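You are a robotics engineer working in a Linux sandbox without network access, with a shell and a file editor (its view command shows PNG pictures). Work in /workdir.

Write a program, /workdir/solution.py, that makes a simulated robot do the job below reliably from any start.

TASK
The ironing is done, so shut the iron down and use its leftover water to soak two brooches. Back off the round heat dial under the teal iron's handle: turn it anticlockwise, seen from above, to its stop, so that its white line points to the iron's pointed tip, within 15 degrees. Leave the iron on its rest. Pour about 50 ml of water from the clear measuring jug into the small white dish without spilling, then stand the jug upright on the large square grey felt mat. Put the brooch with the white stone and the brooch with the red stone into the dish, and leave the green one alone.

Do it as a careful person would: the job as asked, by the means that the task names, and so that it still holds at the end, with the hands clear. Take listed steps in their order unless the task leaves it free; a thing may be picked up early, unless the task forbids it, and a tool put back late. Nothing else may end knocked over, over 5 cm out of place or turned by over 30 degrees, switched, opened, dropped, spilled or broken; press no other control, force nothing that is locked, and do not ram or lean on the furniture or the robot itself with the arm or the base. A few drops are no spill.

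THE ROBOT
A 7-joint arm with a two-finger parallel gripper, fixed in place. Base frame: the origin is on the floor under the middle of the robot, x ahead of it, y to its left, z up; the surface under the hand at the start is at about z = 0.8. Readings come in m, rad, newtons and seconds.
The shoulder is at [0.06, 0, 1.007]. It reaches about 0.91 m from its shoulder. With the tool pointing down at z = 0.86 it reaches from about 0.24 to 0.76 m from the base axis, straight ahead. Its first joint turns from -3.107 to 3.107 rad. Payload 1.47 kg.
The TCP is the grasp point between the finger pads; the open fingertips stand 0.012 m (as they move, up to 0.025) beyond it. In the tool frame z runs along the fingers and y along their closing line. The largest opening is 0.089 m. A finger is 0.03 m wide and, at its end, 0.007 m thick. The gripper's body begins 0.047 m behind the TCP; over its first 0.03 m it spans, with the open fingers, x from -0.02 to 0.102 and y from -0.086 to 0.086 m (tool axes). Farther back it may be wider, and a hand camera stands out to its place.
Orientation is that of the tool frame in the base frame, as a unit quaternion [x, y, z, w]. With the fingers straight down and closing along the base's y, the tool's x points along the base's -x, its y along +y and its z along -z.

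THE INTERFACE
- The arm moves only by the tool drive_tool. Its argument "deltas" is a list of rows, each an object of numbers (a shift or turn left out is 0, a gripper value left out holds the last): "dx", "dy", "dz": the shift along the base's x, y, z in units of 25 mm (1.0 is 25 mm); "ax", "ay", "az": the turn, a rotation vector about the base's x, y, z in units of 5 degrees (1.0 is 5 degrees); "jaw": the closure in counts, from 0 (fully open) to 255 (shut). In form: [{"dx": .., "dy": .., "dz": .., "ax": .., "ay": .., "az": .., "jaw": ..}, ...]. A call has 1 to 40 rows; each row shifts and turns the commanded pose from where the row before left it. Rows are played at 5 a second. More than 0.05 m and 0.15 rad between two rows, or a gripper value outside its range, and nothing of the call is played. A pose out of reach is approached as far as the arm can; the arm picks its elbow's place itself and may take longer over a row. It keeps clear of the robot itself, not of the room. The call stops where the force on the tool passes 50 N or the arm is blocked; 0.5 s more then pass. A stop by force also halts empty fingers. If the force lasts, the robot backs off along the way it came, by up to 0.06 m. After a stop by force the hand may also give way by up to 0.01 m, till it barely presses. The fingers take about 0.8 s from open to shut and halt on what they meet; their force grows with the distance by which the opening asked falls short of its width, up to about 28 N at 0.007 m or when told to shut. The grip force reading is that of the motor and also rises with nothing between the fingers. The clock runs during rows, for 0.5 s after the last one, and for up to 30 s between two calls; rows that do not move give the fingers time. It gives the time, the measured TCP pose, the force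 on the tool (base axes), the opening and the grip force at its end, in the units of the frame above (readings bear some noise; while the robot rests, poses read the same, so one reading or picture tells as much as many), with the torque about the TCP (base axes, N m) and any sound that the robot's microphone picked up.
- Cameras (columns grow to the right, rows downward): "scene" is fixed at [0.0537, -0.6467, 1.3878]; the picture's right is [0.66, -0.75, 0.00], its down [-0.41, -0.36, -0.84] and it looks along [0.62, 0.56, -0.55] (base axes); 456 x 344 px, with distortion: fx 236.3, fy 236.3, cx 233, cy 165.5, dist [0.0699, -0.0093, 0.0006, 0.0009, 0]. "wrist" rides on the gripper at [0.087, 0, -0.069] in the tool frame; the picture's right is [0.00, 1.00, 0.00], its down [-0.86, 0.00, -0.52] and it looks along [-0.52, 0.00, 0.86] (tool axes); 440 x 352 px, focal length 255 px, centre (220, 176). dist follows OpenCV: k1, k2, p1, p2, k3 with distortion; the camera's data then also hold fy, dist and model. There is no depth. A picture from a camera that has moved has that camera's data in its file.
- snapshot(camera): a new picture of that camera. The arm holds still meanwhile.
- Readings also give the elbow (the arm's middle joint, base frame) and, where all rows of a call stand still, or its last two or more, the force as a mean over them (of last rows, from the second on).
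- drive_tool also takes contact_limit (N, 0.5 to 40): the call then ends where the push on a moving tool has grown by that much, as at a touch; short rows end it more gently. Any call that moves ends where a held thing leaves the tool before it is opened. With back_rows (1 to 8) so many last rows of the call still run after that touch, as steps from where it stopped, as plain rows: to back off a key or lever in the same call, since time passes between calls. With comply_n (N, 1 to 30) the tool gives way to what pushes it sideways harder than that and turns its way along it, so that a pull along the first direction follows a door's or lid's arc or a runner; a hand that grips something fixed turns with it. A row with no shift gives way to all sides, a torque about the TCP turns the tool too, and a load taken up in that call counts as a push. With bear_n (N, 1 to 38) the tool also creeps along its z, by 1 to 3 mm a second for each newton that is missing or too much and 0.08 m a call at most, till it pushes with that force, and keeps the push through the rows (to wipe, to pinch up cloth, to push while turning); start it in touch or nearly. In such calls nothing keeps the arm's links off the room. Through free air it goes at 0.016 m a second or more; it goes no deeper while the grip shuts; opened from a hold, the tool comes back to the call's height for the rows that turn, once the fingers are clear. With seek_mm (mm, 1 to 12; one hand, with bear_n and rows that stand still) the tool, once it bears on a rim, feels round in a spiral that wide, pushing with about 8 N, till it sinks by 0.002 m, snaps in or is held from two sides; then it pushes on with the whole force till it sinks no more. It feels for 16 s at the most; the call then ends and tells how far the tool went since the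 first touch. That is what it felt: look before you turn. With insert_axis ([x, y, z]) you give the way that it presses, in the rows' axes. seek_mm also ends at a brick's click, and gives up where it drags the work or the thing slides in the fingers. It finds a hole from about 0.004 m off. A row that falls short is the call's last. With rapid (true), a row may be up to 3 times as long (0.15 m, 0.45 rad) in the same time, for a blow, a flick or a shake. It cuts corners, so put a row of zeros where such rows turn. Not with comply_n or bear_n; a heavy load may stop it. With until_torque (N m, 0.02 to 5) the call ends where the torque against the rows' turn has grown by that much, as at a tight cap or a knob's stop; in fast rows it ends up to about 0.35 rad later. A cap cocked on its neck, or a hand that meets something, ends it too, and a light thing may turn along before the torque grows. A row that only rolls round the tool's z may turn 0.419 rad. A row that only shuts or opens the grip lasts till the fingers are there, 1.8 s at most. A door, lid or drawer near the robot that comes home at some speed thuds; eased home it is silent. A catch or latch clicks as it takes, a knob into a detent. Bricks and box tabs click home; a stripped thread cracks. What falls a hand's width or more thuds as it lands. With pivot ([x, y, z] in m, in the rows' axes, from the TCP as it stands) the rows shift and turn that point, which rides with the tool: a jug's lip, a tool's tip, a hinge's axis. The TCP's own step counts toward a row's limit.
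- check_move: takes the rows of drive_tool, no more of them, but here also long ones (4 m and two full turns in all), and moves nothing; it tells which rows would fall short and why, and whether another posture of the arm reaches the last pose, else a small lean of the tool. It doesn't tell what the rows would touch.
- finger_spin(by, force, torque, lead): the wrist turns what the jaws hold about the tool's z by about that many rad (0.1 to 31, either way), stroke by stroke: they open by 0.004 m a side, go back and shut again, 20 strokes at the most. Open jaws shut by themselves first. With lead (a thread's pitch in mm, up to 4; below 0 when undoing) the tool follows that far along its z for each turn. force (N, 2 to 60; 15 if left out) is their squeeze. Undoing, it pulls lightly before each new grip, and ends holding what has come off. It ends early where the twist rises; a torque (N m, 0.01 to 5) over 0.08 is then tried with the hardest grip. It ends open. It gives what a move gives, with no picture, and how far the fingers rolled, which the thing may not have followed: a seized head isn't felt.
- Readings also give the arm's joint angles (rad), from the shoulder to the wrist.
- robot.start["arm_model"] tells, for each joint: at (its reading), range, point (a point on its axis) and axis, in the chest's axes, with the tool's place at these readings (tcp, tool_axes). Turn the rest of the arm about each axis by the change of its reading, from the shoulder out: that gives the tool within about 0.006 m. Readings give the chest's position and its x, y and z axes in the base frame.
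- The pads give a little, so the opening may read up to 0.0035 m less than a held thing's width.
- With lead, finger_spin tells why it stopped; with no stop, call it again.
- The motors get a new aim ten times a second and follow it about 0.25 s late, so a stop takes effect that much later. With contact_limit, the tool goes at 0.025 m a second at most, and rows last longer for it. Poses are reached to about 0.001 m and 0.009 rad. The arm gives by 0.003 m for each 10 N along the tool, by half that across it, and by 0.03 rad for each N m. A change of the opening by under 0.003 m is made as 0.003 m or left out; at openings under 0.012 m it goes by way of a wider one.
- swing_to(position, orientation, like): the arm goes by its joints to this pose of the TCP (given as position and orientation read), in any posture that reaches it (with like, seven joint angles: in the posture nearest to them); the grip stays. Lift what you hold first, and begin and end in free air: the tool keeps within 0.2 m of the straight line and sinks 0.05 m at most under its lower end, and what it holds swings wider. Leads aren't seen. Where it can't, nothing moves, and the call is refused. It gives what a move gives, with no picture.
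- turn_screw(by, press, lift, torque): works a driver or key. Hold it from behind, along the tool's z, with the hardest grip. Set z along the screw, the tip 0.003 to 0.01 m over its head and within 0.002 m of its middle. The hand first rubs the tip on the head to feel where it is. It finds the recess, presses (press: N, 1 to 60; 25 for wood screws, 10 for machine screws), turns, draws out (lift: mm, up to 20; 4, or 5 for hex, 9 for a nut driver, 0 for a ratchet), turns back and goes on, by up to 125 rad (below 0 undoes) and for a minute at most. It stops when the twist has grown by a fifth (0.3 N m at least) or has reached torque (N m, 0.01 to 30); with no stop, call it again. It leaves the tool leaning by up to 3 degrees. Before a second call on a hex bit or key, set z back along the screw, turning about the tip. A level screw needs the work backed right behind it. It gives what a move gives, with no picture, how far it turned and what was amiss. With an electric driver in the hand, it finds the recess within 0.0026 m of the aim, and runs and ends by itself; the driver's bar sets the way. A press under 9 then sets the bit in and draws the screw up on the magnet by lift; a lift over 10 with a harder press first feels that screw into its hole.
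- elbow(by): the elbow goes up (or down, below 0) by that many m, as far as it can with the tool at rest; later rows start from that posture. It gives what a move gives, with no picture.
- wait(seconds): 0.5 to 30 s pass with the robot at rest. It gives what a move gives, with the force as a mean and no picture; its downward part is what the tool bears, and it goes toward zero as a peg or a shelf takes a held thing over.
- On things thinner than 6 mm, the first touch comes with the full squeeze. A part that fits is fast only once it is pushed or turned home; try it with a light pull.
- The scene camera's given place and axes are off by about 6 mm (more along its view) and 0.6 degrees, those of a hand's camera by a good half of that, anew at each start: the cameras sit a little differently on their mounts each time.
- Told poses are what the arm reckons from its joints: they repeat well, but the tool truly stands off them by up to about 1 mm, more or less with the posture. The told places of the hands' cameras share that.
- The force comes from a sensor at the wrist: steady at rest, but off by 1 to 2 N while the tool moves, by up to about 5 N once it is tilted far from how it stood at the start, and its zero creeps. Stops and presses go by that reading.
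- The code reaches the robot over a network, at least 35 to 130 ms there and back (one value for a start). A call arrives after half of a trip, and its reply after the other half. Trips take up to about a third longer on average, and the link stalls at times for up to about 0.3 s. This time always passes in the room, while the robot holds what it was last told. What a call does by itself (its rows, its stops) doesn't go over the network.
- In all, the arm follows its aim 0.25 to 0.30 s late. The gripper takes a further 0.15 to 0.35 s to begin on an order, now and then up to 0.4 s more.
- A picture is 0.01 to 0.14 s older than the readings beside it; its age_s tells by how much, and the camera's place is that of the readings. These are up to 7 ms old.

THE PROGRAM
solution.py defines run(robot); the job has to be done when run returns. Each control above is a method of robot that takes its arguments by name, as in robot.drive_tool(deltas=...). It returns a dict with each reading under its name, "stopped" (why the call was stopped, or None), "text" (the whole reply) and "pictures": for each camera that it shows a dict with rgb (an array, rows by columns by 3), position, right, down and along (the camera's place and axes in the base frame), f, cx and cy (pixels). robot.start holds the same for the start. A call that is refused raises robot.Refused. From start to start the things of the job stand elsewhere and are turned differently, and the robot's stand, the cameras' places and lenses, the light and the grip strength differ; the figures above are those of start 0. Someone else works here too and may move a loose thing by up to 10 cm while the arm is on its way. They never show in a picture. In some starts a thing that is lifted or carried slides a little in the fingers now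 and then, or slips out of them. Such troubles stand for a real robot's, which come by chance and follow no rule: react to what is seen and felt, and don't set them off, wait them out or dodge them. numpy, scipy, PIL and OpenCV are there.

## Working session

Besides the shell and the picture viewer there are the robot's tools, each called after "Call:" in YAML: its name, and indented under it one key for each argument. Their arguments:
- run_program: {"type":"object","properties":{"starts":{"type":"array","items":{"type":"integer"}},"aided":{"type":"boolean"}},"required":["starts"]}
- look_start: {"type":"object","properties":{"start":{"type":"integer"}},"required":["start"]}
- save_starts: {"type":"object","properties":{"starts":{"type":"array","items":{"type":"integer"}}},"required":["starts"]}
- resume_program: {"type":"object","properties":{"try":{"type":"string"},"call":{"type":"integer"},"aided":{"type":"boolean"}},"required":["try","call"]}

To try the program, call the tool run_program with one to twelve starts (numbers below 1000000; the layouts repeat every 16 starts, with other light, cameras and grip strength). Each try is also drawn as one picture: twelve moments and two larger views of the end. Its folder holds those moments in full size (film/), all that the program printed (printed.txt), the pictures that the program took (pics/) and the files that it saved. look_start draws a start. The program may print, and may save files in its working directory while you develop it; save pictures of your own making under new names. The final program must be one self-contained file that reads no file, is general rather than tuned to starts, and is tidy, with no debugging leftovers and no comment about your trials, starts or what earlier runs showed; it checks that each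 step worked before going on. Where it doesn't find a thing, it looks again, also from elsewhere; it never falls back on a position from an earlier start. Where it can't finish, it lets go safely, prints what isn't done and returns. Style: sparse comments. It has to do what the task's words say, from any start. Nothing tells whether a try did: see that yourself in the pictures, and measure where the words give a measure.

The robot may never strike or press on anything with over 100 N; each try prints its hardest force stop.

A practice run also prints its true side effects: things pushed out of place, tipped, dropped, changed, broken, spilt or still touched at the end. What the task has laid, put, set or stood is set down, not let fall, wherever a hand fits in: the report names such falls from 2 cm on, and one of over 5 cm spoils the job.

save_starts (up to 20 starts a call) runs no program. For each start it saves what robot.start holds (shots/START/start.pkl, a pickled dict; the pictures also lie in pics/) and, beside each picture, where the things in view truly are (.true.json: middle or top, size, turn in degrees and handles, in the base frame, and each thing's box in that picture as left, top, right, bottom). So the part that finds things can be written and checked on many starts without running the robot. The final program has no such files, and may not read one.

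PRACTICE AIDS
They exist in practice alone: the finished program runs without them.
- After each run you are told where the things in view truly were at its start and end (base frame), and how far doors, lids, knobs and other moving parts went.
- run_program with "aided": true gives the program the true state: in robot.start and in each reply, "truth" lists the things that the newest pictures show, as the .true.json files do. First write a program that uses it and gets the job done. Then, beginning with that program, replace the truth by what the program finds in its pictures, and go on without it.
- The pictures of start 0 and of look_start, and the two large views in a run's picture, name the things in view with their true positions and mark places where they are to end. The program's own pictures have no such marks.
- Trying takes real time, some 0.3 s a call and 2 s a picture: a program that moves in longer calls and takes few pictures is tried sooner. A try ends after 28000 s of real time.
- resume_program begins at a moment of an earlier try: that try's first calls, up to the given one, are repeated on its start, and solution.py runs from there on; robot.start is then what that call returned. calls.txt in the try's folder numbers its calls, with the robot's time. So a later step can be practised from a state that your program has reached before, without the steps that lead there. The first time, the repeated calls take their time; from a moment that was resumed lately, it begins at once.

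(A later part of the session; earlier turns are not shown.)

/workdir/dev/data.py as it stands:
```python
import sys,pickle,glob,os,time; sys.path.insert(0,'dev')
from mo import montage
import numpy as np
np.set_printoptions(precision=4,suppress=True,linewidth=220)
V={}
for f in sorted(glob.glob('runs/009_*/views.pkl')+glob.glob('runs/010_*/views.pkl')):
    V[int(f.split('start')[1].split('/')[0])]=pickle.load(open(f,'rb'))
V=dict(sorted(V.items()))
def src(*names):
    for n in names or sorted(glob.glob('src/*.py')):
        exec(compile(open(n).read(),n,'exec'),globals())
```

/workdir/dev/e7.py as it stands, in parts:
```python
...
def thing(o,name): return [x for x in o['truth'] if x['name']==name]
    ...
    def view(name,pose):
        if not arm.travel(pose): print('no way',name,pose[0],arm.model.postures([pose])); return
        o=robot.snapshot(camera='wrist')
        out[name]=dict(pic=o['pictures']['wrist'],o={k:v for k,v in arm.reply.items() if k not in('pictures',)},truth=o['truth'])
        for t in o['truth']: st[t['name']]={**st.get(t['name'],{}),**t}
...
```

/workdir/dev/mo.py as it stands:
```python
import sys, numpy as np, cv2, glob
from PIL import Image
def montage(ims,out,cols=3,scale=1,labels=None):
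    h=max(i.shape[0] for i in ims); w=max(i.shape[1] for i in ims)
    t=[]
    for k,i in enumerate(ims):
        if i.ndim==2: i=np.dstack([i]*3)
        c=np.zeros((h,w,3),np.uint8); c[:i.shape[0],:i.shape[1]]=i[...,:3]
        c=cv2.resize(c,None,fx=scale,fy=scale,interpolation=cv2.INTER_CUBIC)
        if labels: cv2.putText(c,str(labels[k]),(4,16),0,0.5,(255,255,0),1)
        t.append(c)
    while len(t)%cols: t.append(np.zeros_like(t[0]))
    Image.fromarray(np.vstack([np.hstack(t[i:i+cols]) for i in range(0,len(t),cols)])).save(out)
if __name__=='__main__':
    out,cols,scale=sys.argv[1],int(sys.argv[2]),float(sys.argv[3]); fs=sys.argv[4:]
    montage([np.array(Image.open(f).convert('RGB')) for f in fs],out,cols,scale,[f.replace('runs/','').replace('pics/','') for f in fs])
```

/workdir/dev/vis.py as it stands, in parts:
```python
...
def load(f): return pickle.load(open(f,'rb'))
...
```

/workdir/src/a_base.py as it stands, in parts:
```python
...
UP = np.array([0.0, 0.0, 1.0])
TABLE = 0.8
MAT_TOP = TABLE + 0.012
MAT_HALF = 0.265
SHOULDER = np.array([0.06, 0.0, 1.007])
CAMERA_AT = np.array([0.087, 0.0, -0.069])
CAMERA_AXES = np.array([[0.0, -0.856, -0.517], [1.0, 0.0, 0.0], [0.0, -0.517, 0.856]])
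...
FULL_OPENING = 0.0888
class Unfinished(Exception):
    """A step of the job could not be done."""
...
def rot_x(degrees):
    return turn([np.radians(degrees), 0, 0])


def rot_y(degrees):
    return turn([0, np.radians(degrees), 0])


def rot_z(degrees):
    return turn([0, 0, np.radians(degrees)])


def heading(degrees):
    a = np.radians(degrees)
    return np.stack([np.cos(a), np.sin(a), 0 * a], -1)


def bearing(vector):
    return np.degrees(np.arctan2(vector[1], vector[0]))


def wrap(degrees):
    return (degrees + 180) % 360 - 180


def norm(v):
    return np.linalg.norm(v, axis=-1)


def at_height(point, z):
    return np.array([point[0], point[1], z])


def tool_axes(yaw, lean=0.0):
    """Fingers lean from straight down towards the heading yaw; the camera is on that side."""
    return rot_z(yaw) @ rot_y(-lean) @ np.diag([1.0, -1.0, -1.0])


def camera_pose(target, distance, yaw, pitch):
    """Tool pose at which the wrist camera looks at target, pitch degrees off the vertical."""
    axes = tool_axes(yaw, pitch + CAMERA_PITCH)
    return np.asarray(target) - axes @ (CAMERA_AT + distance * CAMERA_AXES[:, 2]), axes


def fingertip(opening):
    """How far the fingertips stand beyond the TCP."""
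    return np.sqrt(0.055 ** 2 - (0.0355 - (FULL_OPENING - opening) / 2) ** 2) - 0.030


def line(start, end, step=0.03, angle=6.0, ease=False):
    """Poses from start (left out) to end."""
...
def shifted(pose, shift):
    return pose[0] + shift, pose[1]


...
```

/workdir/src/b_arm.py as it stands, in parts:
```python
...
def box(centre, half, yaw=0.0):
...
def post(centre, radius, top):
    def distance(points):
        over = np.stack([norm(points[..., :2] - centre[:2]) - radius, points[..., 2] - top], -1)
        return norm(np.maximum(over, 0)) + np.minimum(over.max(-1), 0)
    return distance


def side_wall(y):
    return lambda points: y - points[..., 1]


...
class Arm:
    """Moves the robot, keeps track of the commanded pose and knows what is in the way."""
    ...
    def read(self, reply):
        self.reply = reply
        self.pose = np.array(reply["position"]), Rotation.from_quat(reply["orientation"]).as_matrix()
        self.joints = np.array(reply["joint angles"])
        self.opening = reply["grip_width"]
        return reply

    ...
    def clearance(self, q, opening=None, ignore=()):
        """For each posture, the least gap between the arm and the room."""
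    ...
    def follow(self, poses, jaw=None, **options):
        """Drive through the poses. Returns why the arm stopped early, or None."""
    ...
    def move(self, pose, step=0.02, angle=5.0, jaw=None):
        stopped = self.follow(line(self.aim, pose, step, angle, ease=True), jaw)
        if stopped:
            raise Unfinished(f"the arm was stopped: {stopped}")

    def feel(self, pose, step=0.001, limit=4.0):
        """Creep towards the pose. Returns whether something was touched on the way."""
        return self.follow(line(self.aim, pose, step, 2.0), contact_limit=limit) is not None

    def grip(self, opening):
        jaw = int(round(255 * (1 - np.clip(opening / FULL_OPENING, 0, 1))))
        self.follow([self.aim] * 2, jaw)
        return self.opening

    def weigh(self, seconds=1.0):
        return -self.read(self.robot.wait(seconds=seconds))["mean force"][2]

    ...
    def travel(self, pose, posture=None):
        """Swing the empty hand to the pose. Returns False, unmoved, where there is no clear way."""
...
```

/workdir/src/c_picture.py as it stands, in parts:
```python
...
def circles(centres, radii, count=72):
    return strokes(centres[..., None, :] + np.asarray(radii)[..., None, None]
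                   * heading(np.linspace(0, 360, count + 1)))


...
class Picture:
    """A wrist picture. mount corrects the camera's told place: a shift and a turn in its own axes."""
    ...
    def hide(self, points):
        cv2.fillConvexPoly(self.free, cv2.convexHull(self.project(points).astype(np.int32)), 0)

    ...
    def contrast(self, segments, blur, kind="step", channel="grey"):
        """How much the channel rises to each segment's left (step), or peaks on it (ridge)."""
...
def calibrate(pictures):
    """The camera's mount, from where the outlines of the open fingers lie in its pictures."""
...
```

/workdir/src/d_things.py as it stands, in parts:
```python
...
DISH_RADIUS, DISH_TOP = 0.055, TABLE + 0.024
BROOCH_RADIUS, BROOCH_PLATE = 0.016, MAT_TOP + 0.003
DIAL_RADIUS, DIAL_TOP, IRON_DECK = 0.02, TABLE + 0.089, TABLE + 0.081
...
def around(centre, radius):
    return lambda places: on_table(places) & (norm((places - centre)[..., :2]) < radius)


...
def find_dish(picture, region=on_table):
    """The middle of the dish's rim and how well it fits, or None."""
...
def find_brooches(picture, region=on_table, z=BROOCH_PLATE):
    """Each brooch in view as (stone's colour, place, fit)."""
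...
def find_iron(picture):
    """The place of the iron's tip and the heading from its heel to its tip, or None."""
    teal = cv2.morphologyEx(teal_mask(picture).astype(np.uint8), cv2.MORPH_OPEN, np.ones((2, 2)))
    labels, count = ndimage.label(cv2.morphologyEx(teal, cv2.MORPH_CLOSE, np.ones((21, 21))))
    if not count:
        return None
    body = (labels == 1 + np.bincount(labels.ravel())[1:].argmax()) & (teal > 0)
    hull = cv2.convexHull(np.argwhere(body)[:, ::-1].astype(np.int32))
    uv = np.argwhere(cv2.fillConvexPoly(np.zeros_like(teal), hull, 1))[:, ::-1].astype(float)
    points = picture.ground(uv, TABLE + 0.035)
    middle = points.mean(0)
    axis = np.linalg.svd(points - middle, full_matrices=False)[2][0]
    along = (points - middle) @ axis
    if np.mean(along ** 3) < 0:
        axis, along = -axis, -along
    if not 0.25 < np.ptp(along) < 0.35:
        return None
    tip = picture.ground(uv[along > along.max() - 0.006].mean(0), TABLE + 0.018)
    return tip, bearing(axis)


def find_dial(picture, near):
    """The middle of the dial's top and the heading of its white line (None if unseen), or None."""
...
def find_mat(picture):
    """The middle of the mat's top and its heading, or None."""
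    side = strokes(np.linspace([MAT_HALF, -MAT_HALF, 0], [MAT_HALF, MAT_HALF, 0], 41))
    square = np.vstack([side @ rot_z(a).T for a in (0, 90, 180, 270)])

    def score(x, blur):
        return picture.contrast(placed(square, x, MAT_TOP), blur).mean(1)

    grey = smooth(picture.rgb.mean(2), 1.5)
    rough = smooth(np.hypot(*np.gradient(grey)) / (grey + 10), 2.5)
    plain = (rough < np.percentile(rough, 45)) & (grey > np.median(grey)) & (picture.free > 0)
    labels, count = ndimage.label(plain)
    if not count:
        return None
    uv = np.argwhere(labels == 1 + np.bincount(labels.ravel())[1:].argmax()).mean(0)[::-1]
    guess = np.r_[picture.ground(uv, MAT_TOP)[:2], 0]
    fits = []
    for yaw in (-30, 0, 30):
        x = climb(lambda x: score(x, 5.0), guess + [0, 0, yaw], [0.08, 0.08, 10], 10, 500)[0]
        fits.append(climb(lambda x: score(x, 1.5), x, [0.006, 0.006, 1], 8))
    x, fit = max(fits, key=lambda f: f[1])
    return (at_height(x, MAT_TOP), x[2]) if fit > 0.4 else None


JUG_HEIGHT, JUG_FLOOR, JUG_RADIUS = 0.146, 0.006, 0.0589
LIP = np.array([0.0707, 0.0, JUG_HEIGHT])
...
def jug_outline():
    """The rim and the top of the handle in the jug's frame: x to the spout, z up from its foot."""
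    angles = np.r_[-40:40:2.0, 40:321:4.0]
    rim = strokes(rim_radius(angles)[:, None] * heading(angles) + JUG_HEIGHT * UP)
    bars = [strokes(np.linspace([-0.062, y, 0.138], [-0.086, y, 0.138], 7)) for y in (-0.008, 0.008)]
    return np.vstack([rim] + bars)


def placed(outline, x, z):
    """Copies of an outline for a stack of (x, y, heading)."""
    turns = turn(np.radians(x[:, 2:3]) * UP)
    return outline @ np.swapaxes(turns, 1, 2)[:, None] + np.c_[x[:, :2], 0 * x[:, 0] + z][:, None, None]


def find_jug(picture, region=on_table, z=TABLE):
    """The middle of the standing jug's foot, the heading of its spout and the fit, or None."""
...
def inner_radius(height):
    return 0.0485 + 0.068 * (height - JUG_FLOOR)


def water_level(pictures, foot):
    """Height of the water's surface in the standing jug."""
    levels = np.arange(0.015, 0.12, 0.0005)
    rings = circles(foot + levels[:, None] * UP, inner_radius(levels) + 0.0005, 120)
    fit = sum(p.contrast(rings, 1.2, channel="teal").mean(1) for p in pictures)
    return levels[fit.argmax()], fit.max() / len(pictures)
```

```bash
cd /workdir && cat > src/e_job.py <<'E'


# ---------------------------------------------------------------- poses for the work

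WANTED_ML = 50.0
WALL_GRIP = 0.006
CENTRE = np.array([0.42, 0.05, TABLE])
SURVEY = [camera_pose([x, y, TABLE], distance, 0, pitch) for x, y, distance, pitch in (
    (0.29, 0.1, 0.5, -26), (0.56, -0.12, 0.48, 0), (0.54, 0.31, 0.48, 0), (0.42, 0.36, 0.45, -12),
    (0.66, 0.36, 0.44, 10), (0.3, -0.2, 0.45, -22), (0.72, -0.05, 0.42, 8), (0.48, 0.08, 0.42, -10))]


def views_of(place, distance):
    """Several tool poses from which to look at a place."""
    out = bearing(place - SHOULDER)
    return [camera_pose(place, distance * far, out + yaw, pitch) for far, yaw, pitch in (
        (1, 0, -15), (1, 45, 0), (1, -20, 10), (1.15, 50, 20), (1.2, -45, 0), (1.3, 0, -28), (1.3, 20, 25))]


def fingers_at(point, yaw, lean, opening):
    """Tool pose that has the lowest edge of the fingertips at the point."""
    axes = tool_axes(yaw, lean)
    return point - axes @ [-0.015 * np.clip(lean / 12, -1, 1), 0, fingertip(opening)], axes


def pinch(angle, lean, side):
    """Tool pose, in the jug's frame, for a pinch of its wall so many degrees round from the spout."""
    depth = 0.024 - 0.03 * abs(np.sin(np.radians(lean)))
    axes = rot_z(angle) @ rot_y(3.0) @ rot_x(lean) @ np.array([[0, side, 0], [side, 0, 0], [0, 0, -1.0]])
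    return heading(angle) * (JUG_RADIUS - 0.055 * depth) + (JUG_HEIGHT - depth) * UP, axes


def backed(pose, distance):
    return shifted(pose, -distance * pose[1][:, 2])


def pouring(dish, spout, tilt):
    """Pose of the tilted jug with its lip low over the dish and its foot clear of the table."""
    t = np.radians(tilt)
    height = np.interp(tilt, [0, 15, 32], [0.05, 0.048, 0.026]) + JUG_HEIGHT * np.cos(t) - 0.019 * np.sin(t)
    axes = rot_z(spout) @ rot_y(tilt)
    return at_height(dish, TABLE + height) + 0.004 * heading(spout) - axes @ LIP, axes


JUG_WALL = np.vstack([heading(np.arange(0, 360, 20.0)) * (inner_radius(z) + 0.003) + z * UP
                      for z in (0, 0.035, 0.07, 0.11, JUG_HEIGHT)] + [LIP])
JUG_HANDLE = np.array([(-x, y, z) for x in (0.06, 0.101) for y in (-0.01, 0.01) for z in (0.03, 0.085, 0.139)])
JUG_POINTS = np.vstack([JUG_WALL, JUG_HANDLE])
BROOCH_POINTS = BROOCH_RADIUS * heading(np.arange(0, 360, 60.0))


def in_tool(points, hold):
    return (points - hold[0]) @ hold[1]


# ---------------------------------------------------------------- the job

class Job:
    """Holds what is known of the room and does the steps."""

    def __init__(self, robot):
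        self.arm = Arm(robot)
        self.room = self.arm.room
        self.brooches, self.soaking = {}, []
        self.dish = self.mat = self.iron = self.jug = self.level = None
        self.hold = self.load = None

    # ------------------------------------------------------------ looking

    def pictures(self, poses):
        for pose in poses:
            if self.arm.travel(pose):
                yield self.arm.look()

    def look_for(self, finder, poses, name):
        for picture in self.pictures(poses):
            found = finder(picture)
            if found is not None:
                return found
        raise Unfinished(f"could not find the {name}")

    def note_dish(self, place):
        self.dish = place
        self.room["dish"] = post(place, DISH_RADIUS, DISH_TOP)

    def note_brooch(self, colour, place):
        self.brooches[colour] = place
        self.room["brooch " + colour] = post(place, BROOCH_RADIUS, place[2] + 0.007)

    def note_iron(self, tip, nose):
        self.iron = tip, nose
        for name, start, end, width, top in (("rest", -0.016, 0.285, 0.07, 0.006), ("nose", -0.005, 0.06, 0.035, 0.075),
                                             ("body", 0.06, 0.278, 0.058, 0.085), ("handle", 0.068, 0.25, 0.018, 0.16)):
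            middle = at_height(tip, TABLE) - (start + end) / 2 * heading(nose)
            self.room["iron " + name] = box(middle, [(end - start) / 2, width, top], nose)

    def note_jug(self, foot, spout):
        self.jug = foot, rot_z(spout)
        self.room["jug body"] = post(foot + 0.005 * heading(spout), 0.066, foot[2] + JUG_HEIGHT)
        self.room["jug handle"] = box(foot - 0.08 * heading(spout), [0.021, 0.01, 0.139], spout)

    def keep_off_wall(self, y):
        """The space beyond the farthest thing on the table's left counts as wall."""
        self.room["wall"] = side_wall(y + 0.025)

    def survey(self):
        arm = self.arm
        self.keep_off_wall(max(0.48, arm.pose[0][1] + 0.06))
        self.room["unknown"] = box([0.85, 0.2, TABLE], [0.45, 0.6, 0.225])
        if arm.opening < FULL_OPENING - 0.002:
            arm.grip(FULL_OPENING)
        views = self.pictures(SURVEY)
        first = list(itertools.islice(views, 3))
        arm.mount, fit = calibrate(first or [arm.look()])
        if fit < 0.8:
            arm.mount = np.zeros(6)
        best = {}

        def offer(name, fit, *found):
            if fit > best.get(name, (0,))[0]:
                best[name] = fit, *found

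        needed = {"dish", "mat", "iron", "jug", "red", "white"}
        for count, picture in enumerate(itertools.chain([Picture(p.data, arm.mount) for p in first], views), 1):
            for name, finder in (("dish", find_dish), ("mat", find_mat), ("iron", find_iron), ("jug", find_jug)):
                found = finder(picture)
                if found is not None:
                    offer(name, found[-1], *found[:-1])
            for colour, place, fit in find_brooches(picture):
                offer(colour, fit, place)
            bottle = find_bottle(picture)
            if bottle is not None:
                self.room["bottle"] = post(bottle, 0.06, TABLE + 0.23)
            if count >= len(first) and needed <= best.keys():
                break
        else:
            raise Unfinished("could not find: " + ", ".join(sorted(needed - best.keys())))
        del self.room["unknown"]
        self.note_dish(*best["dish"][1:])
        self.note_iron(*best["iron"][1:])
        self.note_jug(*best["jug"][1:])
        self.mat = best["mat"][1:]
        self.room["mat"] = box(at_height(self.mat[0], TABLE), [MAT_HALF, MAT_HALF, MAT_TOP - TABLE], self.mat[1])
        for colour in best.keys() & {"red", "white", "green"}:
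            self.note_brooch(colour, best[colour][1])
        self.keep_off_wall(max(0.45, self.jug_reach()))

    def jug_reach(self):
        return (self.jug[0] + JUG_POINTS @ self.jug[1].T)[:, 1].max()

    # ------------------------------------------------------------ the dial

    def see_dial(self):
        """The dial's place, its line's heading and the heading from which the hand gets at it."""
        for _ in range(3):
            tip, nose = self.iron
            middle = at_height(tip - 0.12 * heading(nose), TABLE + 0.05)
            above = [camera_pose(middle, 0.4, nose + 180, 0)] + SURVEY[2:]
            self.note_iron(*self.look_for(find_iron, above, "iron")[:2])
            tip, nose = self.iron
            guess = at_height(tip - 0.149 * heading(nose), DIAL_TOP)
            side = min(nose - 90, nose + 90, key=lambda a: abs(wrap(a - bearing(guess - SHOULDER))))
            for picture in self.pictures(camera_pose(guess, d, side + a, p)
                                         for d, a, p in ((0.21, 0, 50), (0.23, -15, 46), (0.28, 5, 48))):
                found = find_dial(picture, guess)
                if found is not None and norm(found[0] - guess) < 0.025:
                    return found[0], found[1], side
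                if found is not None:
                    break
        raise Unfinished("could not find the dial")

    def turn_dial(self):
        for _ in range(4):
            dial, _, side = self.see_dial()
            outside = fingers_at(at_height(dial, IRON_DECK + 0.012) - 0.06 * heading(side), side, 82, 0.04)
            if not self.arm.travel(shifted(outside, 0.03 * UP - 0.02 * heading(side))):
                raise Unfinished("the dial is out of reach")
            self.arm.move(outside, jaw=100)
            found = find_dial(self.arm.look(), dial)
            if found is None or norm(found[0] - dial) > 0.008:
                self.arm.move(shifted(outside, 0.03 * UP - 0.05 * heading(side)))
                continue
            stopped = self.wind_dial((dial + found[0]) / 2, side)
            self.arm.move(outside, 0.01)
            self.arm.move(shifted(outside, 0.03 * UP - 0.02 * heading(side)))
            found = find_dial(self.arm.look(), dial)
            if stopped and found and found[1] is not None and abs(wrap(found[1] - self.iron[1])) < 11:
                return
        raise Unfinished("the dial is not at its stop")

    def wind_dial(self, dial, side):
        """Reach in under the handle and turn the dial stroke by stroke. Returns whether it met the stop."""
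        arm = self.arm

        def pose(yaw, z):
            return fingers_at(at_height(dial, z) + 0.006 * heading(yaw), yaw, 82, 0.04)

        if arm.feel(pose(side, IRON_DECK + 0.006), 0.005) or not arm.feel(pose(side, IRON_DECK - 0.006), 0.0007, 3):
            return False
        z = (arm.pose[0] + arm.pose[1] @ [-0.015, 0, fingertip(arm.opening)])[2] + 0.0025
        arm.move(pose(side, z))
        stopped = False
        for _ in range(10):
            arm.move(pose(side - 22, z), angle=3.5)
            if arm.grip(0.0365) < 0.038:
                break
            stroke = [pose(side + a, z) for a in range(-20, 15, 2)]
            stopped = arm.follow(stroke, until_torque=0.15) is not None
            arm.grip(0.054)
            if stopped:
                break
        arm.grip(0.054)
        arm.move(pose(side, z + 0.001), angle=3.5)
        return stopped

    # ------------------------------------------------------------ carrying

    def held_pose(self):
        return compose(self.arm.aim, inverse(self.hold))

    def in_hand(self, poses):
        return [compose(pose, self.hold) for pose in poses]

    def way_to(self, goal, ignore=()):
        """Tool poses that take the held thing upright to the goal pose, low and clear of all else; or None."""
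        arm, start = self.arm, self.held_pose()
        body = dict(load=in_tool(self.load, self.hold), ignore=ignore)
        first, last = bearing(start[1][:, 0]), bearing(goal[1][:, 0])
        spin, out = wrap(last - first), bearing(start[0] - SHOULDER)
        hubs = [[SHOULDER + r * heading(out + a)] for a in (10, 20, 0, -15) for r in (0.4, 0.5)]
        needed = min(0.012, arm.clearance(arm.joints[None], **body)[0] - 0.003)
        for level, vias in itertools.product((0.05, 0.1, 0.17), [[]] + hubs + [[CENTRE]] + [h + [CENTRE] for h in hubs]):
            z = max(TABLE + level, min(start[0][2], goal[0][2]))
            places = [at_height(p, max(z, p[2] if p is start[0] or p is goal[0] else z)) for p in [start[0], *vias, goal[0]]]
            lengths = np.cumsum([0] + [norm(b - a) + 1e-3 for a, b in zip(places, places[1:])])
            begin = lengths[1] if vias else 0
            for total in (spin, spin - np.copysign(360, spin)):
                if abs(total) > 320:
                    continue
                count = int(max(lengths[-1] / 0.018, abs(total) / 4 * lengths[-1] / (lengths[-1] - begin), 2))
                s = lengths[-1] * (1 - np.cos(np.linspace(0, np.pi, int(1.4 * count) + 1))) / 2
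                points = np.stack([np.interp(s, lengths, np.array(places)[:, i]) for i in range(3)], 1)
                turns = first + total * np.interp(s, [begin, lengths[-1]], [0, 1])
                across = [(p, rot_z(a)) for p, a in zip(points, turns)]
                poses = self.in_hand(line(start, across[0], 0.012, 4, True) + across[1:] + line(across[-1], goal, 0.012, 4, True))
                if arm.rehearse([poses[::2] + poses[-1:]], arm.joints, **body)[0][0] >= needed and arm.accepts(poses):
                    return poses
        return None

    def carry(self, poses):
        """Follow the poses with the held thing. Returns whether it is still in the fingers."""
        stopped = self.arm.follow(poses)
        if self.arm.opening < 0.0015:
            return False
        if stopped:
            raise Unfinished(f"the arm was stopped: {stopped}")
        return True

    # ------------------------------------------------------------ the jug

    def see_jug(self):
        for _ in range(3):
            guess = self.jug[0]
            seen = []
            for picture in self.pictures(views_of(guess + 0.11 * UP, 0.26)[1:]):
                found = find_jug(picture, around(guess, 0.14), guess[2])
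                if found is None or found[2] < 1.0:
                    break
                seen.append((picture, found))
                if len(seen) == 2:
                    break
            if len(seen) == 2 and norm(seen[0][1][0] - seen[1][1][0]) < 0.006:
                self.note_jug(*max((found for _, found in seen), key=lambda f: f[2])[:2])
                self.level = water_level([picture for picture, _ in seen], self.jug[0])
                self.keep_off_wall(max(0.45, self.jug_reach()))
                return
            found = seen[-1][1] if seen else self.look_for(find_jug, SURVEY[2:] + SURVEY[:2], "jug")
            self.note_jug(*found[:2])
        raise Unfinished("could not find the jug")

    def view_with(self, hold):
        """What the camera would see of the jug's frame with this hold."""
        picture = self.arm.imagine(hold, WALL_GRIP)
        picture.hide(JUG_WALL)
        picture.hide(JUG_HANDLE)
        return picture

    def sight_places(self, hold):
        """Places below the held jug, in its frame, at which a dish is in full view; nearest to the lip first."""
        span = np.arange(-0.24, 0.25, 0.02)
        places = np.array(list(itertools.product(span, span, (-0.026, -0.05, -0.08, -0.11))))
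        clear = self.view_with(hold).seen(circles(places, np.full(len(places), DISH_RADIUS + 0.006), 24)[:, :, 0])
        places = places[clear.all(1)]
        return places[np.argsort(norm((places - [LIP[0], 0, 0]) * [1, 1, 1.5]))]

    def pour_plans(self, hold):
        """Ways to pour with this hold, best first: the spout's heading and the jug's pose for looking at the dish."""
        arm, spouts = self.arm, np.arange(0.0, 360.0, 10.0)
        body = dict(opening=WALL_GRIP, load=in_tool(JUG_POINTS, hold), ignore=("jug", "dish"))
        tilts = np.linspace(0, tilt_that_keeps(jug_volume(self.level) - WANTED_ML) + 4, 12)
        gaps, trails = arm.rehearse([[compose(pouring(self.dish, s, t), hold) for t in tilts] for s in spouts], **body)
        good = gaps > 0.008
        ease = ndimage.gaussian_filter1d(good * np.minimum(gaps, 0.02), 2.5, mode="wrap")
        places = self.sight_places(hold)[:60:3]
        for i in [i for i in np.argsort(-ease) if good[i] and len(places)]:
            start = pouring(self.dish, spouts[i], 0)
            looks = [(self.dish - start[1] @ place, start[1]) for place in places]
            paths = [[compose((start[0] + u * (look[0] - start[0]), start[1]), hold) for u in np.linspace(0, 1, 7)]
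                     for look in looks]
            clear = arm.rehearse(paths, trails[i, 0], **body)[0] > 0.012
            if clear.any():
                yield spouts[i], looks[clear.argmax()]

    def choose_pinch(self):
        """A hold on the jug that is in reach and lets it be poured, and the posture to start from."""
        options = [(sign * angle, lean, -sign * facing) for angle in (150, 140, 130, 120, 105, 90, 75) for sign in (1, -1)
                   for lean in (0, 10, -10, 20, -20, 30, -30, 40, -40) for facing in (1, -1)]
        options.sort(key=lambda o: abs(abs(o[0]) - 140) / 30 + abs(o[1]) / 20 + 0.6 * (o[0] * o[2] > 0))
        holds = [pinch(*option) for option in options]
        grasps = [compose(self.jug, hold) for hold in holds]
        paths = [[backed(g, 0.08), backed(g, 0.04), g, shifted(g, 0.03 * UP), shifted(g, 0.055 * UP)] for g in grasps]
        gaps, trails = self.arm.rehearse(paths, opening=0.03, ignore=("jug body",))
        for i in np.flatnonzero(gaps > 0.005):
            if next(self.pour_plans(holds[i]), None) is not None:
                yield holds[i], trails[i, 0]

    def take_jug(self):
        arm = self.arm
        for _ in range(5):
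            self.see_jug()
            arm.grip(0.03)
            hold = next((h for h, q in self.choose_pinch() if arm.travel(backed(compose(self.jug, h), 0.08), q)), None)
            if hold is None:
                raise Unfinished("the jug is out of reach")
            before = self.jug
            found = find_jug(arm.look(), around(before[0], 0.14), before[0][2])
            if found is None:
                continue
            self.note_jug(*found[:2])
            if norm(found[0] - before[0]) > 0.008 or abs(wrap(found[1] - bearing(before[1][:, 0]))) > 8:
                continue
            grasp = compose(self.jug, hold)
            arm.move(backed(grasp, 0.06))
            if not arm.feel(grasp, 0.005, 5):
                empty = arm.weigh()
                if 0.0015 < arm.grip(0) < 0.014:
                    self.hold, self.load = hold, JUG_POINTS
                    lifted = self.carry(line(arm.aim, shifted(grasp, 0.025 * UP), 0.004, ease=True))
                    self.weight = arm.weigh() - empty
                    if lifted and self.weight > 1.5:
                        del self.room["jug body"], self.room["jug handle"]
                        return
                    self.hold = None
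                arm.grip(0.03)
            arm.move(backed(grasp, 0.09))
        raise Unfinished("could not get hold of the jug")

    def carry_jug(self, poses):
        if not self.carry(poses):
            self.hold = None
            raise Unfinished("the jug slipped out of the fingers")

    def look_past_jug(self):
        picture, (foot, axes) = self.arm.look(), self.held_pose()
        picture.hide(foot + JUG_WALL @ axes.T)
        picture.hide(foot + JUG_HANDLE @ axes.T)
        return picture

    def face_dish(self):
        """Bring the jug to where the dish is in full view, wherever that now is. Returns the plan and the picture."""
        last = self.dish
        guesses = [last + 0.09 * heading(a) for a in range(0, 360, 60)]
        for _ in range(10):
            plan, way = next(((p, w) for p in itertools.islice(self.pour_plans(self.hold), 12)
                              if (w := self.way_to(p[1])) is not None), (None, None))
            if plan is not None:
                self.carry_jug(way)
                picture = self.look_past_jug()
                found = find_dish(picture, around(last, 0.16))
                if found is not None:
                    shift = norm(found[0] - self.dish)
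                    self.note_dish(found[0])
                    if shift < 0.008:
                        return plan, picture
                    continue
            if not guesses:
                break
            self.note_dish(guesses.pop())
        raise Unfinished("could not bring the jug to the dish")

    def pour(self):
        arm, volume = self.arm, jug_volume(self.level)
        per_degree = 20 / (tilt_that_keeps(volume - 40) - tilt_that_keeps(volume - 20))
        tilt = tilt_that_keeps(volume) - 1.5
        (spout, look), picture = self.face_dish()
        for _ in range(14):
            def tilting(a, b, count):
                share = (1 - np.cos(np.linspace(0, np.pi, count + 1)[1:])) / 2
                return [pouring(self.dish, spout, t) for t in a + (b - a) * share]

            start = pouring(self.dish, spout, 0)
            forth = self.in_hand(line(look, start, 0.018, ease=True) + tilting(0, tilt - 5, 22) + tilting(tilt - 5, tilt, 6))
            if not arm.accepts(forth):
                raise Unfinished("the arm cannot tilt the jug here")
            self.carry_jug(forth)
            arm.weigh(2.5)
            self.carry_jug(self.in_hand(tilting(tilt, 0, 22) + line(start, look, 0.018, ease=True)))
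            picture = self.look_past_jug()
            found = find_dish(picture, around(self.dish, 0.16))
            if found is None or norm(found[0] - self.dish) > 0.008:
                (spout, look), picture = self.face_dish()
            else:
                self.note_dish(found[0])
            self.poured = dish_water(picture, self.dish)
            if self.poured > WANTED_ML - 4:
                return
            tilt += (WANTED_ML - self.poured) / per_degree if self.poured > 5 else 1.3
        raise Unfinished("the dish did not fill")

    def parking_spots(self):
        middle, yaw = self.mat
        span = np.arange(-0.15, 0.151, 0.03)
        spots = middle + np.array([(x, y, 0) for x in span for y in span]) @ rot_z(yaw).T
        space = np.min([norm((spots - place)[:, :2]) for place in [self.dish, *self.brooches.values()]], 0)
        order = np.argsort(norm(spots - SHOULDER) - 3 * np.minimum(space, 0.24))
        return spots[order[space[order] > 0.13]]

    def park_jug(self):
        arm, spout = self.arm, bearing(self.held_pose()[1][:, 0])
        goals = [(spot + 0.04 * UP, rot_z(spout + a)) for spot in self.parking_spots()[:12]
                 for a in (0, 30, -30, 60, -60, 100, -100, 140, -140, 180)]
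        paths = [self.in_hand([goal, shifted(goal, -0.05 * UP), shifted(goal, 0.05 * UP)]) for goal in goals]
        gaps = arm.rehearse(paths, load=in_tool(JUG_POINTS, self.hold), ignore=("mat", "table"))[0]
        for goal in itertools.islice(itertools.compress(goals, gaps > 0.02), 12):
            way = self.way_to(goal)
            if way is not None:
                self.carry_jug(way)
                self.set_down_jug(MAT_TOP)
                return
        raise Unfinished("found no place for the jug on the mat")

    def set_down_jug(self, z):
        arm, (foot, axes) = self.arm, self.held_pose()
        if not arm.feel(compose((at_height(foot, z + 0.012), axes), self.hold), 0.003):
            if not arm.feel(compose((at_height(foot, z - 0.02), axes), self.hold), 0.0008):
                raise Unfinished("the jug did not come down on anything")
        arm.grip(0.03)
        self.hold = None
        self.note_jug(at_height(foot, z), bearing(axes[:, 0]))
        arm.move(backed(arm.aim, 0.08), 0.012)
        found = find_jug(arm.look(), around(foot, 0.05), z)
        if found is None:
            found = self.look_for(lambda p: find_jug(p, around(foot, 0.1), z), views_of(foot + 0.11 * UP, 0.28), "upright jug")
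        self.note_jug(*found[:2])

    # ------------------------------------------------------------ the brooches

    def brooch_in(self, picture, colour, region=on_table):
        found = [f for f in find_brooches(picture, region) if f[0] == colour]
        return max(found, key=lambda f: f[2])[1] if found else None

    def support(self, place):
        on_mat = np.abs((place - self.mat[0]) @ rot_z(self.mat[1]))[:2].max() < MAT_HALF
        return MAT_TOP if on_mat else TABLE

    def reach_over(self, colour):
        """Bring the open fingers over the brooch. Returns the heading and lean of the hand."""
        place = at_height(self.brooches[colour], self.support(self.brooches[colour]))
        out = bearing(place - SHOULDER)
        options = [(out + a, lean) for lean in (0, 12, 24) for a in (0, -30, 30, -60, 60, -90, 90, -130, 130)]
        paths = [[shifted(fingers_at(place, *option, 0.045), z * UP) for z in (0.07, 0.03, 0.001)] for option in options]
        gaps, trails = self.arm.rehearse(paths, opening=0.046, ignore=("mat", "table", "brooch " + colour))
        for i in np.flatnonzero(gaps > 0.008):
            if self.arm.travel(paths[i][0], trails[i, 0]):
                return options[i]
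        raise Unfinished(f"the {colour} brooch is out of reach")

    def take_brooch(self, colour):
        arm = self.arm
        arm.grip(0.046)
        yaw, lean = self.reach_over(colour)
        guess = self.brooches[colour]
        place = self.brooch_in(arm.look(), colour, around(guess, 0.15))
        if place is None:
            place = self.look_for(lambda p: self.brooch_in(p, colour), views_of(guess, 0.3)[:3] + SURVEY, colour + " brooch")
        self.note_brooch(colour, place)
        if norm(place - guess) > 0.012:
            return False
        place = at_height(place, self.support(place))
        down = fingers_at(place, yaw, lean, arm.opening)
        arm.move(shifted(down, 0.025 * UP))
        arm.feel(shifted(down, 0.005 * UP), 0.004, 3) or arm.feel(shifted(down, -0.006 * UP), 0.0008, 3)
        if abs(arm.pose[0][2] - down[0][2]) < 0.0035:
            arm.move(shifted(arm.aim, (fingertip(0.03) - fingertip(arm.opening) + 0.0008) * UP))
            if 0.025 < arm.grip(0) < 0.036:
                self.hold, self.load = compose(inverse((place, rot_z(yaw))), arm.aim), BROOCH_POINTS
                if self.carry(line(arm.aim, shifted(arm.aim, 0.03 * UP), 0.006, ease=True)) and arm.opening > 0.025:
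                    del self.room["brooch " + colour]
                    return True
                self.hold = None
            arm.grip(0.046)
        arm.move(shifted(down, 0.07 * UP))
        return False

    def lay_in_dish(self, colour):
        """Carry the held brooch to the dish and set it down there. Returns False if it is lost on the way."""
        arm = self.arm
        for attempt in range(8):
            out = bearing(self.dish - SHOULDER)
            goals = [(self.dish + 0.06 * UP + 0.0 * heading(out), rot_z(out + a)) for a in (0, 30, -30, 60, -60, 90, -90)]
            goal, way = next(((g, w) for g in goals if (w := self.way_to(g)) is not None), (None, None))
            if goal is None:
                raise Unfinished("the dish is out of reach")
            if not self.carry(way):
                return False
            picture = arm.look()
            found = find_dish(picture, around(self.dish, 0.16))
            if found is None:
                raise Unfinished("lost sight of the dish")
            shift = norm(found[0] - self.dish)
            self.note_dish(found[0])
            if shift < 0.012:
                break
        offset = 0.015 * goal[1][:, 0] * (1 if self.soaking else -1)
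        spot = at_height(self.dish, DISH_FLOOR + 0.009) + offset, goal[1]
        if not self.carry(self.in_hand(line(self.held_pose(), shifted(spot, 0.025 * UP), 0.012, ease=True))):
            return False
        if arm.feel(compose(spot, self.hold), 0.002, 2):
            arm.move(shifted(arm.aim, 0.002 * UP))
        arm.grip(arm.opening + 0.007)
        self.hold = None
        arm.move(shifted(arm.aim, 0.07 * UP), 0.012)
        return True

    def soak(self, colour):
        for _ in range(8):
            if self.take_brooch(colour) and self.lay_in_dish(colour):
                self.arm.look()
                self.soaking.append(colour)
                return
            self.hold = None
        raise Unfinished(f"could not put the {colour} brooch into the dish")

    def retire(self):
        self.arm.travel(SURVEY[0])


def run(robot):
    job = Job(robot)
    steps = [("look round", job.survey), ("turn the dial off", job.turn_dial), ("take the jug", job.take_jug),
             ("pour 50 ml", job.pour), ("stand the jug on the mat", job.park_jug),
             ("soak the white brooch", lambda: job.soak("white")), ("soak the red brooch", lambda: job.soak("red")),
             ("clear the hand", job.retire)]
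    for i, (name, step) in enumerate(steps):
        try:
            step()
        except (Unfinished, robot.Refused) as trouble:
            print(f"Stopped: {trouble}. Not done: " + "; ".join(name for name, _ in steps[i:]))
            return
E
python3 - <<'E'
s=open('/workdir/src/b_arm.py').read()
s+='''
    def imagine(self, pose, opening):
        """A stand-in for the picture from a tool pose, to tell what would be in view."""
        data = dict(self.robot.start["pictures"]["wrist"], position=pose[0] + pose[1] @ CAMERA_AT)
        data.update(zip(("right", "down", "along"), (pose[1] @ CAMERA_AXES).T))
        return Picture(data, self.mount, opening)
'''
open('/workdir/src/b_arm.py','w').write(s)
s=open('/workdir/src/d_things.py').read()
s=s.replace("    return tip, bearing(axis)","    return tip, bearing(axis), body.sum()").replace('"""The place of the iron\'s tip and the heading from its heel to its tip, or None."""','"""The place of the iron\'s tip, the heading from its heel to its tip and its size in pixels, or None."""')
s=s.replace("return (at_height(x, MAT_TOP), x[2]) if fit > 0.4 else None","return (at_height(x, MAT_TOP), x[2], fit) if fit > 0.4 else None").replace('"""The middle of the mat\'s top and its heading, or None."""','"""The middle of the mat\'s top, its heading and the fit, or None."""')
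s=s.replace("    return levels[fit.argmax()], fit.max() / len(pictures)","    return levels[fit.argmax()]")
open('/workdir/src/d_things.py','w').write(s)
E
cat > dev/v11.py <<'E'
exec(open('dev/data.py').read()); src()
M=pickle.load(open('out/mount.pkl','rb'))
for s,v in V.items():
    out=[]
    for k in('S1','S2','S3'):
        p=Picture(v[k]['pic'],M[s]); r=find_mat(p)
        out.append(f"{k} mat {np.round((r[0]-v['truth']['pressing mat']['top'])[:2]*1e3)} {r[2]:.2f}" if r else 'nomat')
        r=find_iron(p); out.append(f'iron {r[2]}' if r else '-')
        r=find_bottle(p); out.append(f'b {np.round(r[:2],3)}' if r is not None else '-')
        r=find_jug(p)
        if r:
            c=p.contrast(placed(jug_outline(),np.array([[*r[0][:2],r[1]]]),0.8),1.0,'ridge')[0,:110]; sec=np.sort(c.reshape(10,-1).mean(1))
            out.append(f'J {r[2]:.2f} {sec[2]:.2f} {np.median(c):.2f} {np.mean(np.tanh(c)):.2f}|')
    print(s,' '.join(out))
E
python3 dev/v11.py
```

```text
1 nomat iron 4956 b [0.817 0.514] J 1.26 0.92 1.26 0.80| S2 mat [ 3. -3.] 1.14 iron 2366 - J 0.60 0.00 0.22 0.33| S3 mat [-242.   92.] 0.64 - - J 0.59 0.04 0.35 0.34|
2 nomat iron 4826 b [0.811 0.511] J 1.85 1.26 1.98 0.90| S2 mat [-2.  0.] 1.32 - - J 0.73 0.00 0.00 0.29| S3 mat [-212.  101.] 0.72 - - J 0.70 0.00 0.16 0.38|
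3 nomat iron 5270 b [0.817 0.412] J 2.19 2.18 2.46 0.92| S2 mat [1. 3.] 1.34 iron 8607 - J 0.88 0.03 0.18 0.36| S3 mat [-219.  146.] 0.60 - - J 0.70 0.00 0.17 0.41|
4 S1 mat [  3. 135.] 0.41 iron 4880 b [0.821 0.458] J 1.96 1.41 1.99 0.90| S2 mat [ 3. -1.] 1.21 iron 6876 - J 0.67 0.00 0.29 0.36| S3 mat [-218.  150.] 0.66 - - J 0.66 0.04 0.54 0.40|
5 S1 mat [  0. 135.] 0.41 iron 4902 b [0.816 0.459] J 2.01 1.51 2.04 0.93| S2 mat [ 1. -0.] 1.28 iron 6943 - J 0.54 0.04 0.07 0.29| nomat - - J 0.62 0.11 0.28 0.36|
6 S1 mat [1. 0.] 0.60 iron 4848 b [0.816 0.469] J 2.43 2.40 2.75 0.98| S2 mat [1. 1.] 1.24 iron 6884 - J 0.61 0.00 0.05 0.32| S3 mat [-244.   71.] 0.57 - - J 0.60 0.07 0.32 0.36|
7 S1 mat [5. 1.] 0.67 iron 4976 b [0.821 0.466] J 1.20 0.49 1.04 0.65| S2 mat [5. 2.] 1.24 iron 6703 - J 0.67 0.00 0.00 0.27| S3 mat [-238.   24.] 0.58 - - J 0.64 0.01 0.22 0.33|
8 S1 mat [ -2. 103.] 0.44 iron 4931 b [0.818 0.459] J 0.77 0.00 0.45 0.44| S2 mat [0. 3.] 1.18 iron 6633 - J 0.45 0.09 0.22 0.29| S3 mat [-245.    1.] 0.62 - - J 0.59 0.00 0.07 0.36|
9 nomat iron 4582 b [0.854 0.545] J 2.12 1.84 2.28 0.96| S2 mat [1. 0.] 1.11 iron 2865 - J 0.69 0.00 0.12 0.35| S3 mat [-221.   60.] 0.66 - - J 0.45 0.15 0.25 0.30|
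10 nomat iron 4851 b [0.815 0.461] J 1.93 1.38 2.00 0.91| S2 mat [2. 0.] 1.24 iron 6547 - J 0.69 0.00 0.21 0.34| S3 mat [-209.  163.] 0.62 - - J 0.57 -0.01 0.19 0.30|
11 S1 mat [3. 3.] 0.55 iron 5023 b [0.818 0.461] J 2.24 1.57 2.44 0.91| S2 mat [2. 5.] 1.19 iron 6534 - J 0.62 0.21 0.45 0.36| S3 mat [-243.   78.] 0.65 - - J 0.75 0.14 0.67 0.44|
12 nomat iron 5311 b [0.82  0.414] J 2.40 2.01 2.51 0.97| S2 mat [5. 2.] 1.36 iron 8862 - J 0.82 0.02 0.11 0.35| S3 mat [-239.  126.] 0.64 - - J 0.66 0.00 0.06 0.36|
13 nomat iron 5033 b [0.824 0.474] J 2.43 2.22 2.57 0.97| S2 mat [0. 2.] 1.28 iron 6743 - J 0.66 0.28 0.00 0.29| S3 mat [-211.  153.] 0.63 - - J 0.68 0.00 0.06 0.39|
14 nomat iron 4978 b [0.819 0.464] J 1.82 1.40 1.86 0.91| S2 mat [3. 3.] 1.35 iron 6933 - J 0.60 0.01 0.15 0.38| nomat - - J 0.55 0.00 0.05 0.34|
15 nomat iron 5331 b [0.818 0.41 ] J 2.23 2.35 2.50 0.95| S2 mat [ 2. -0.] 1.34 iron 8803 - J 0.91 0.24 0.22 0.41| nomat - - J 0.70 0.01 0.12 0.40|
```

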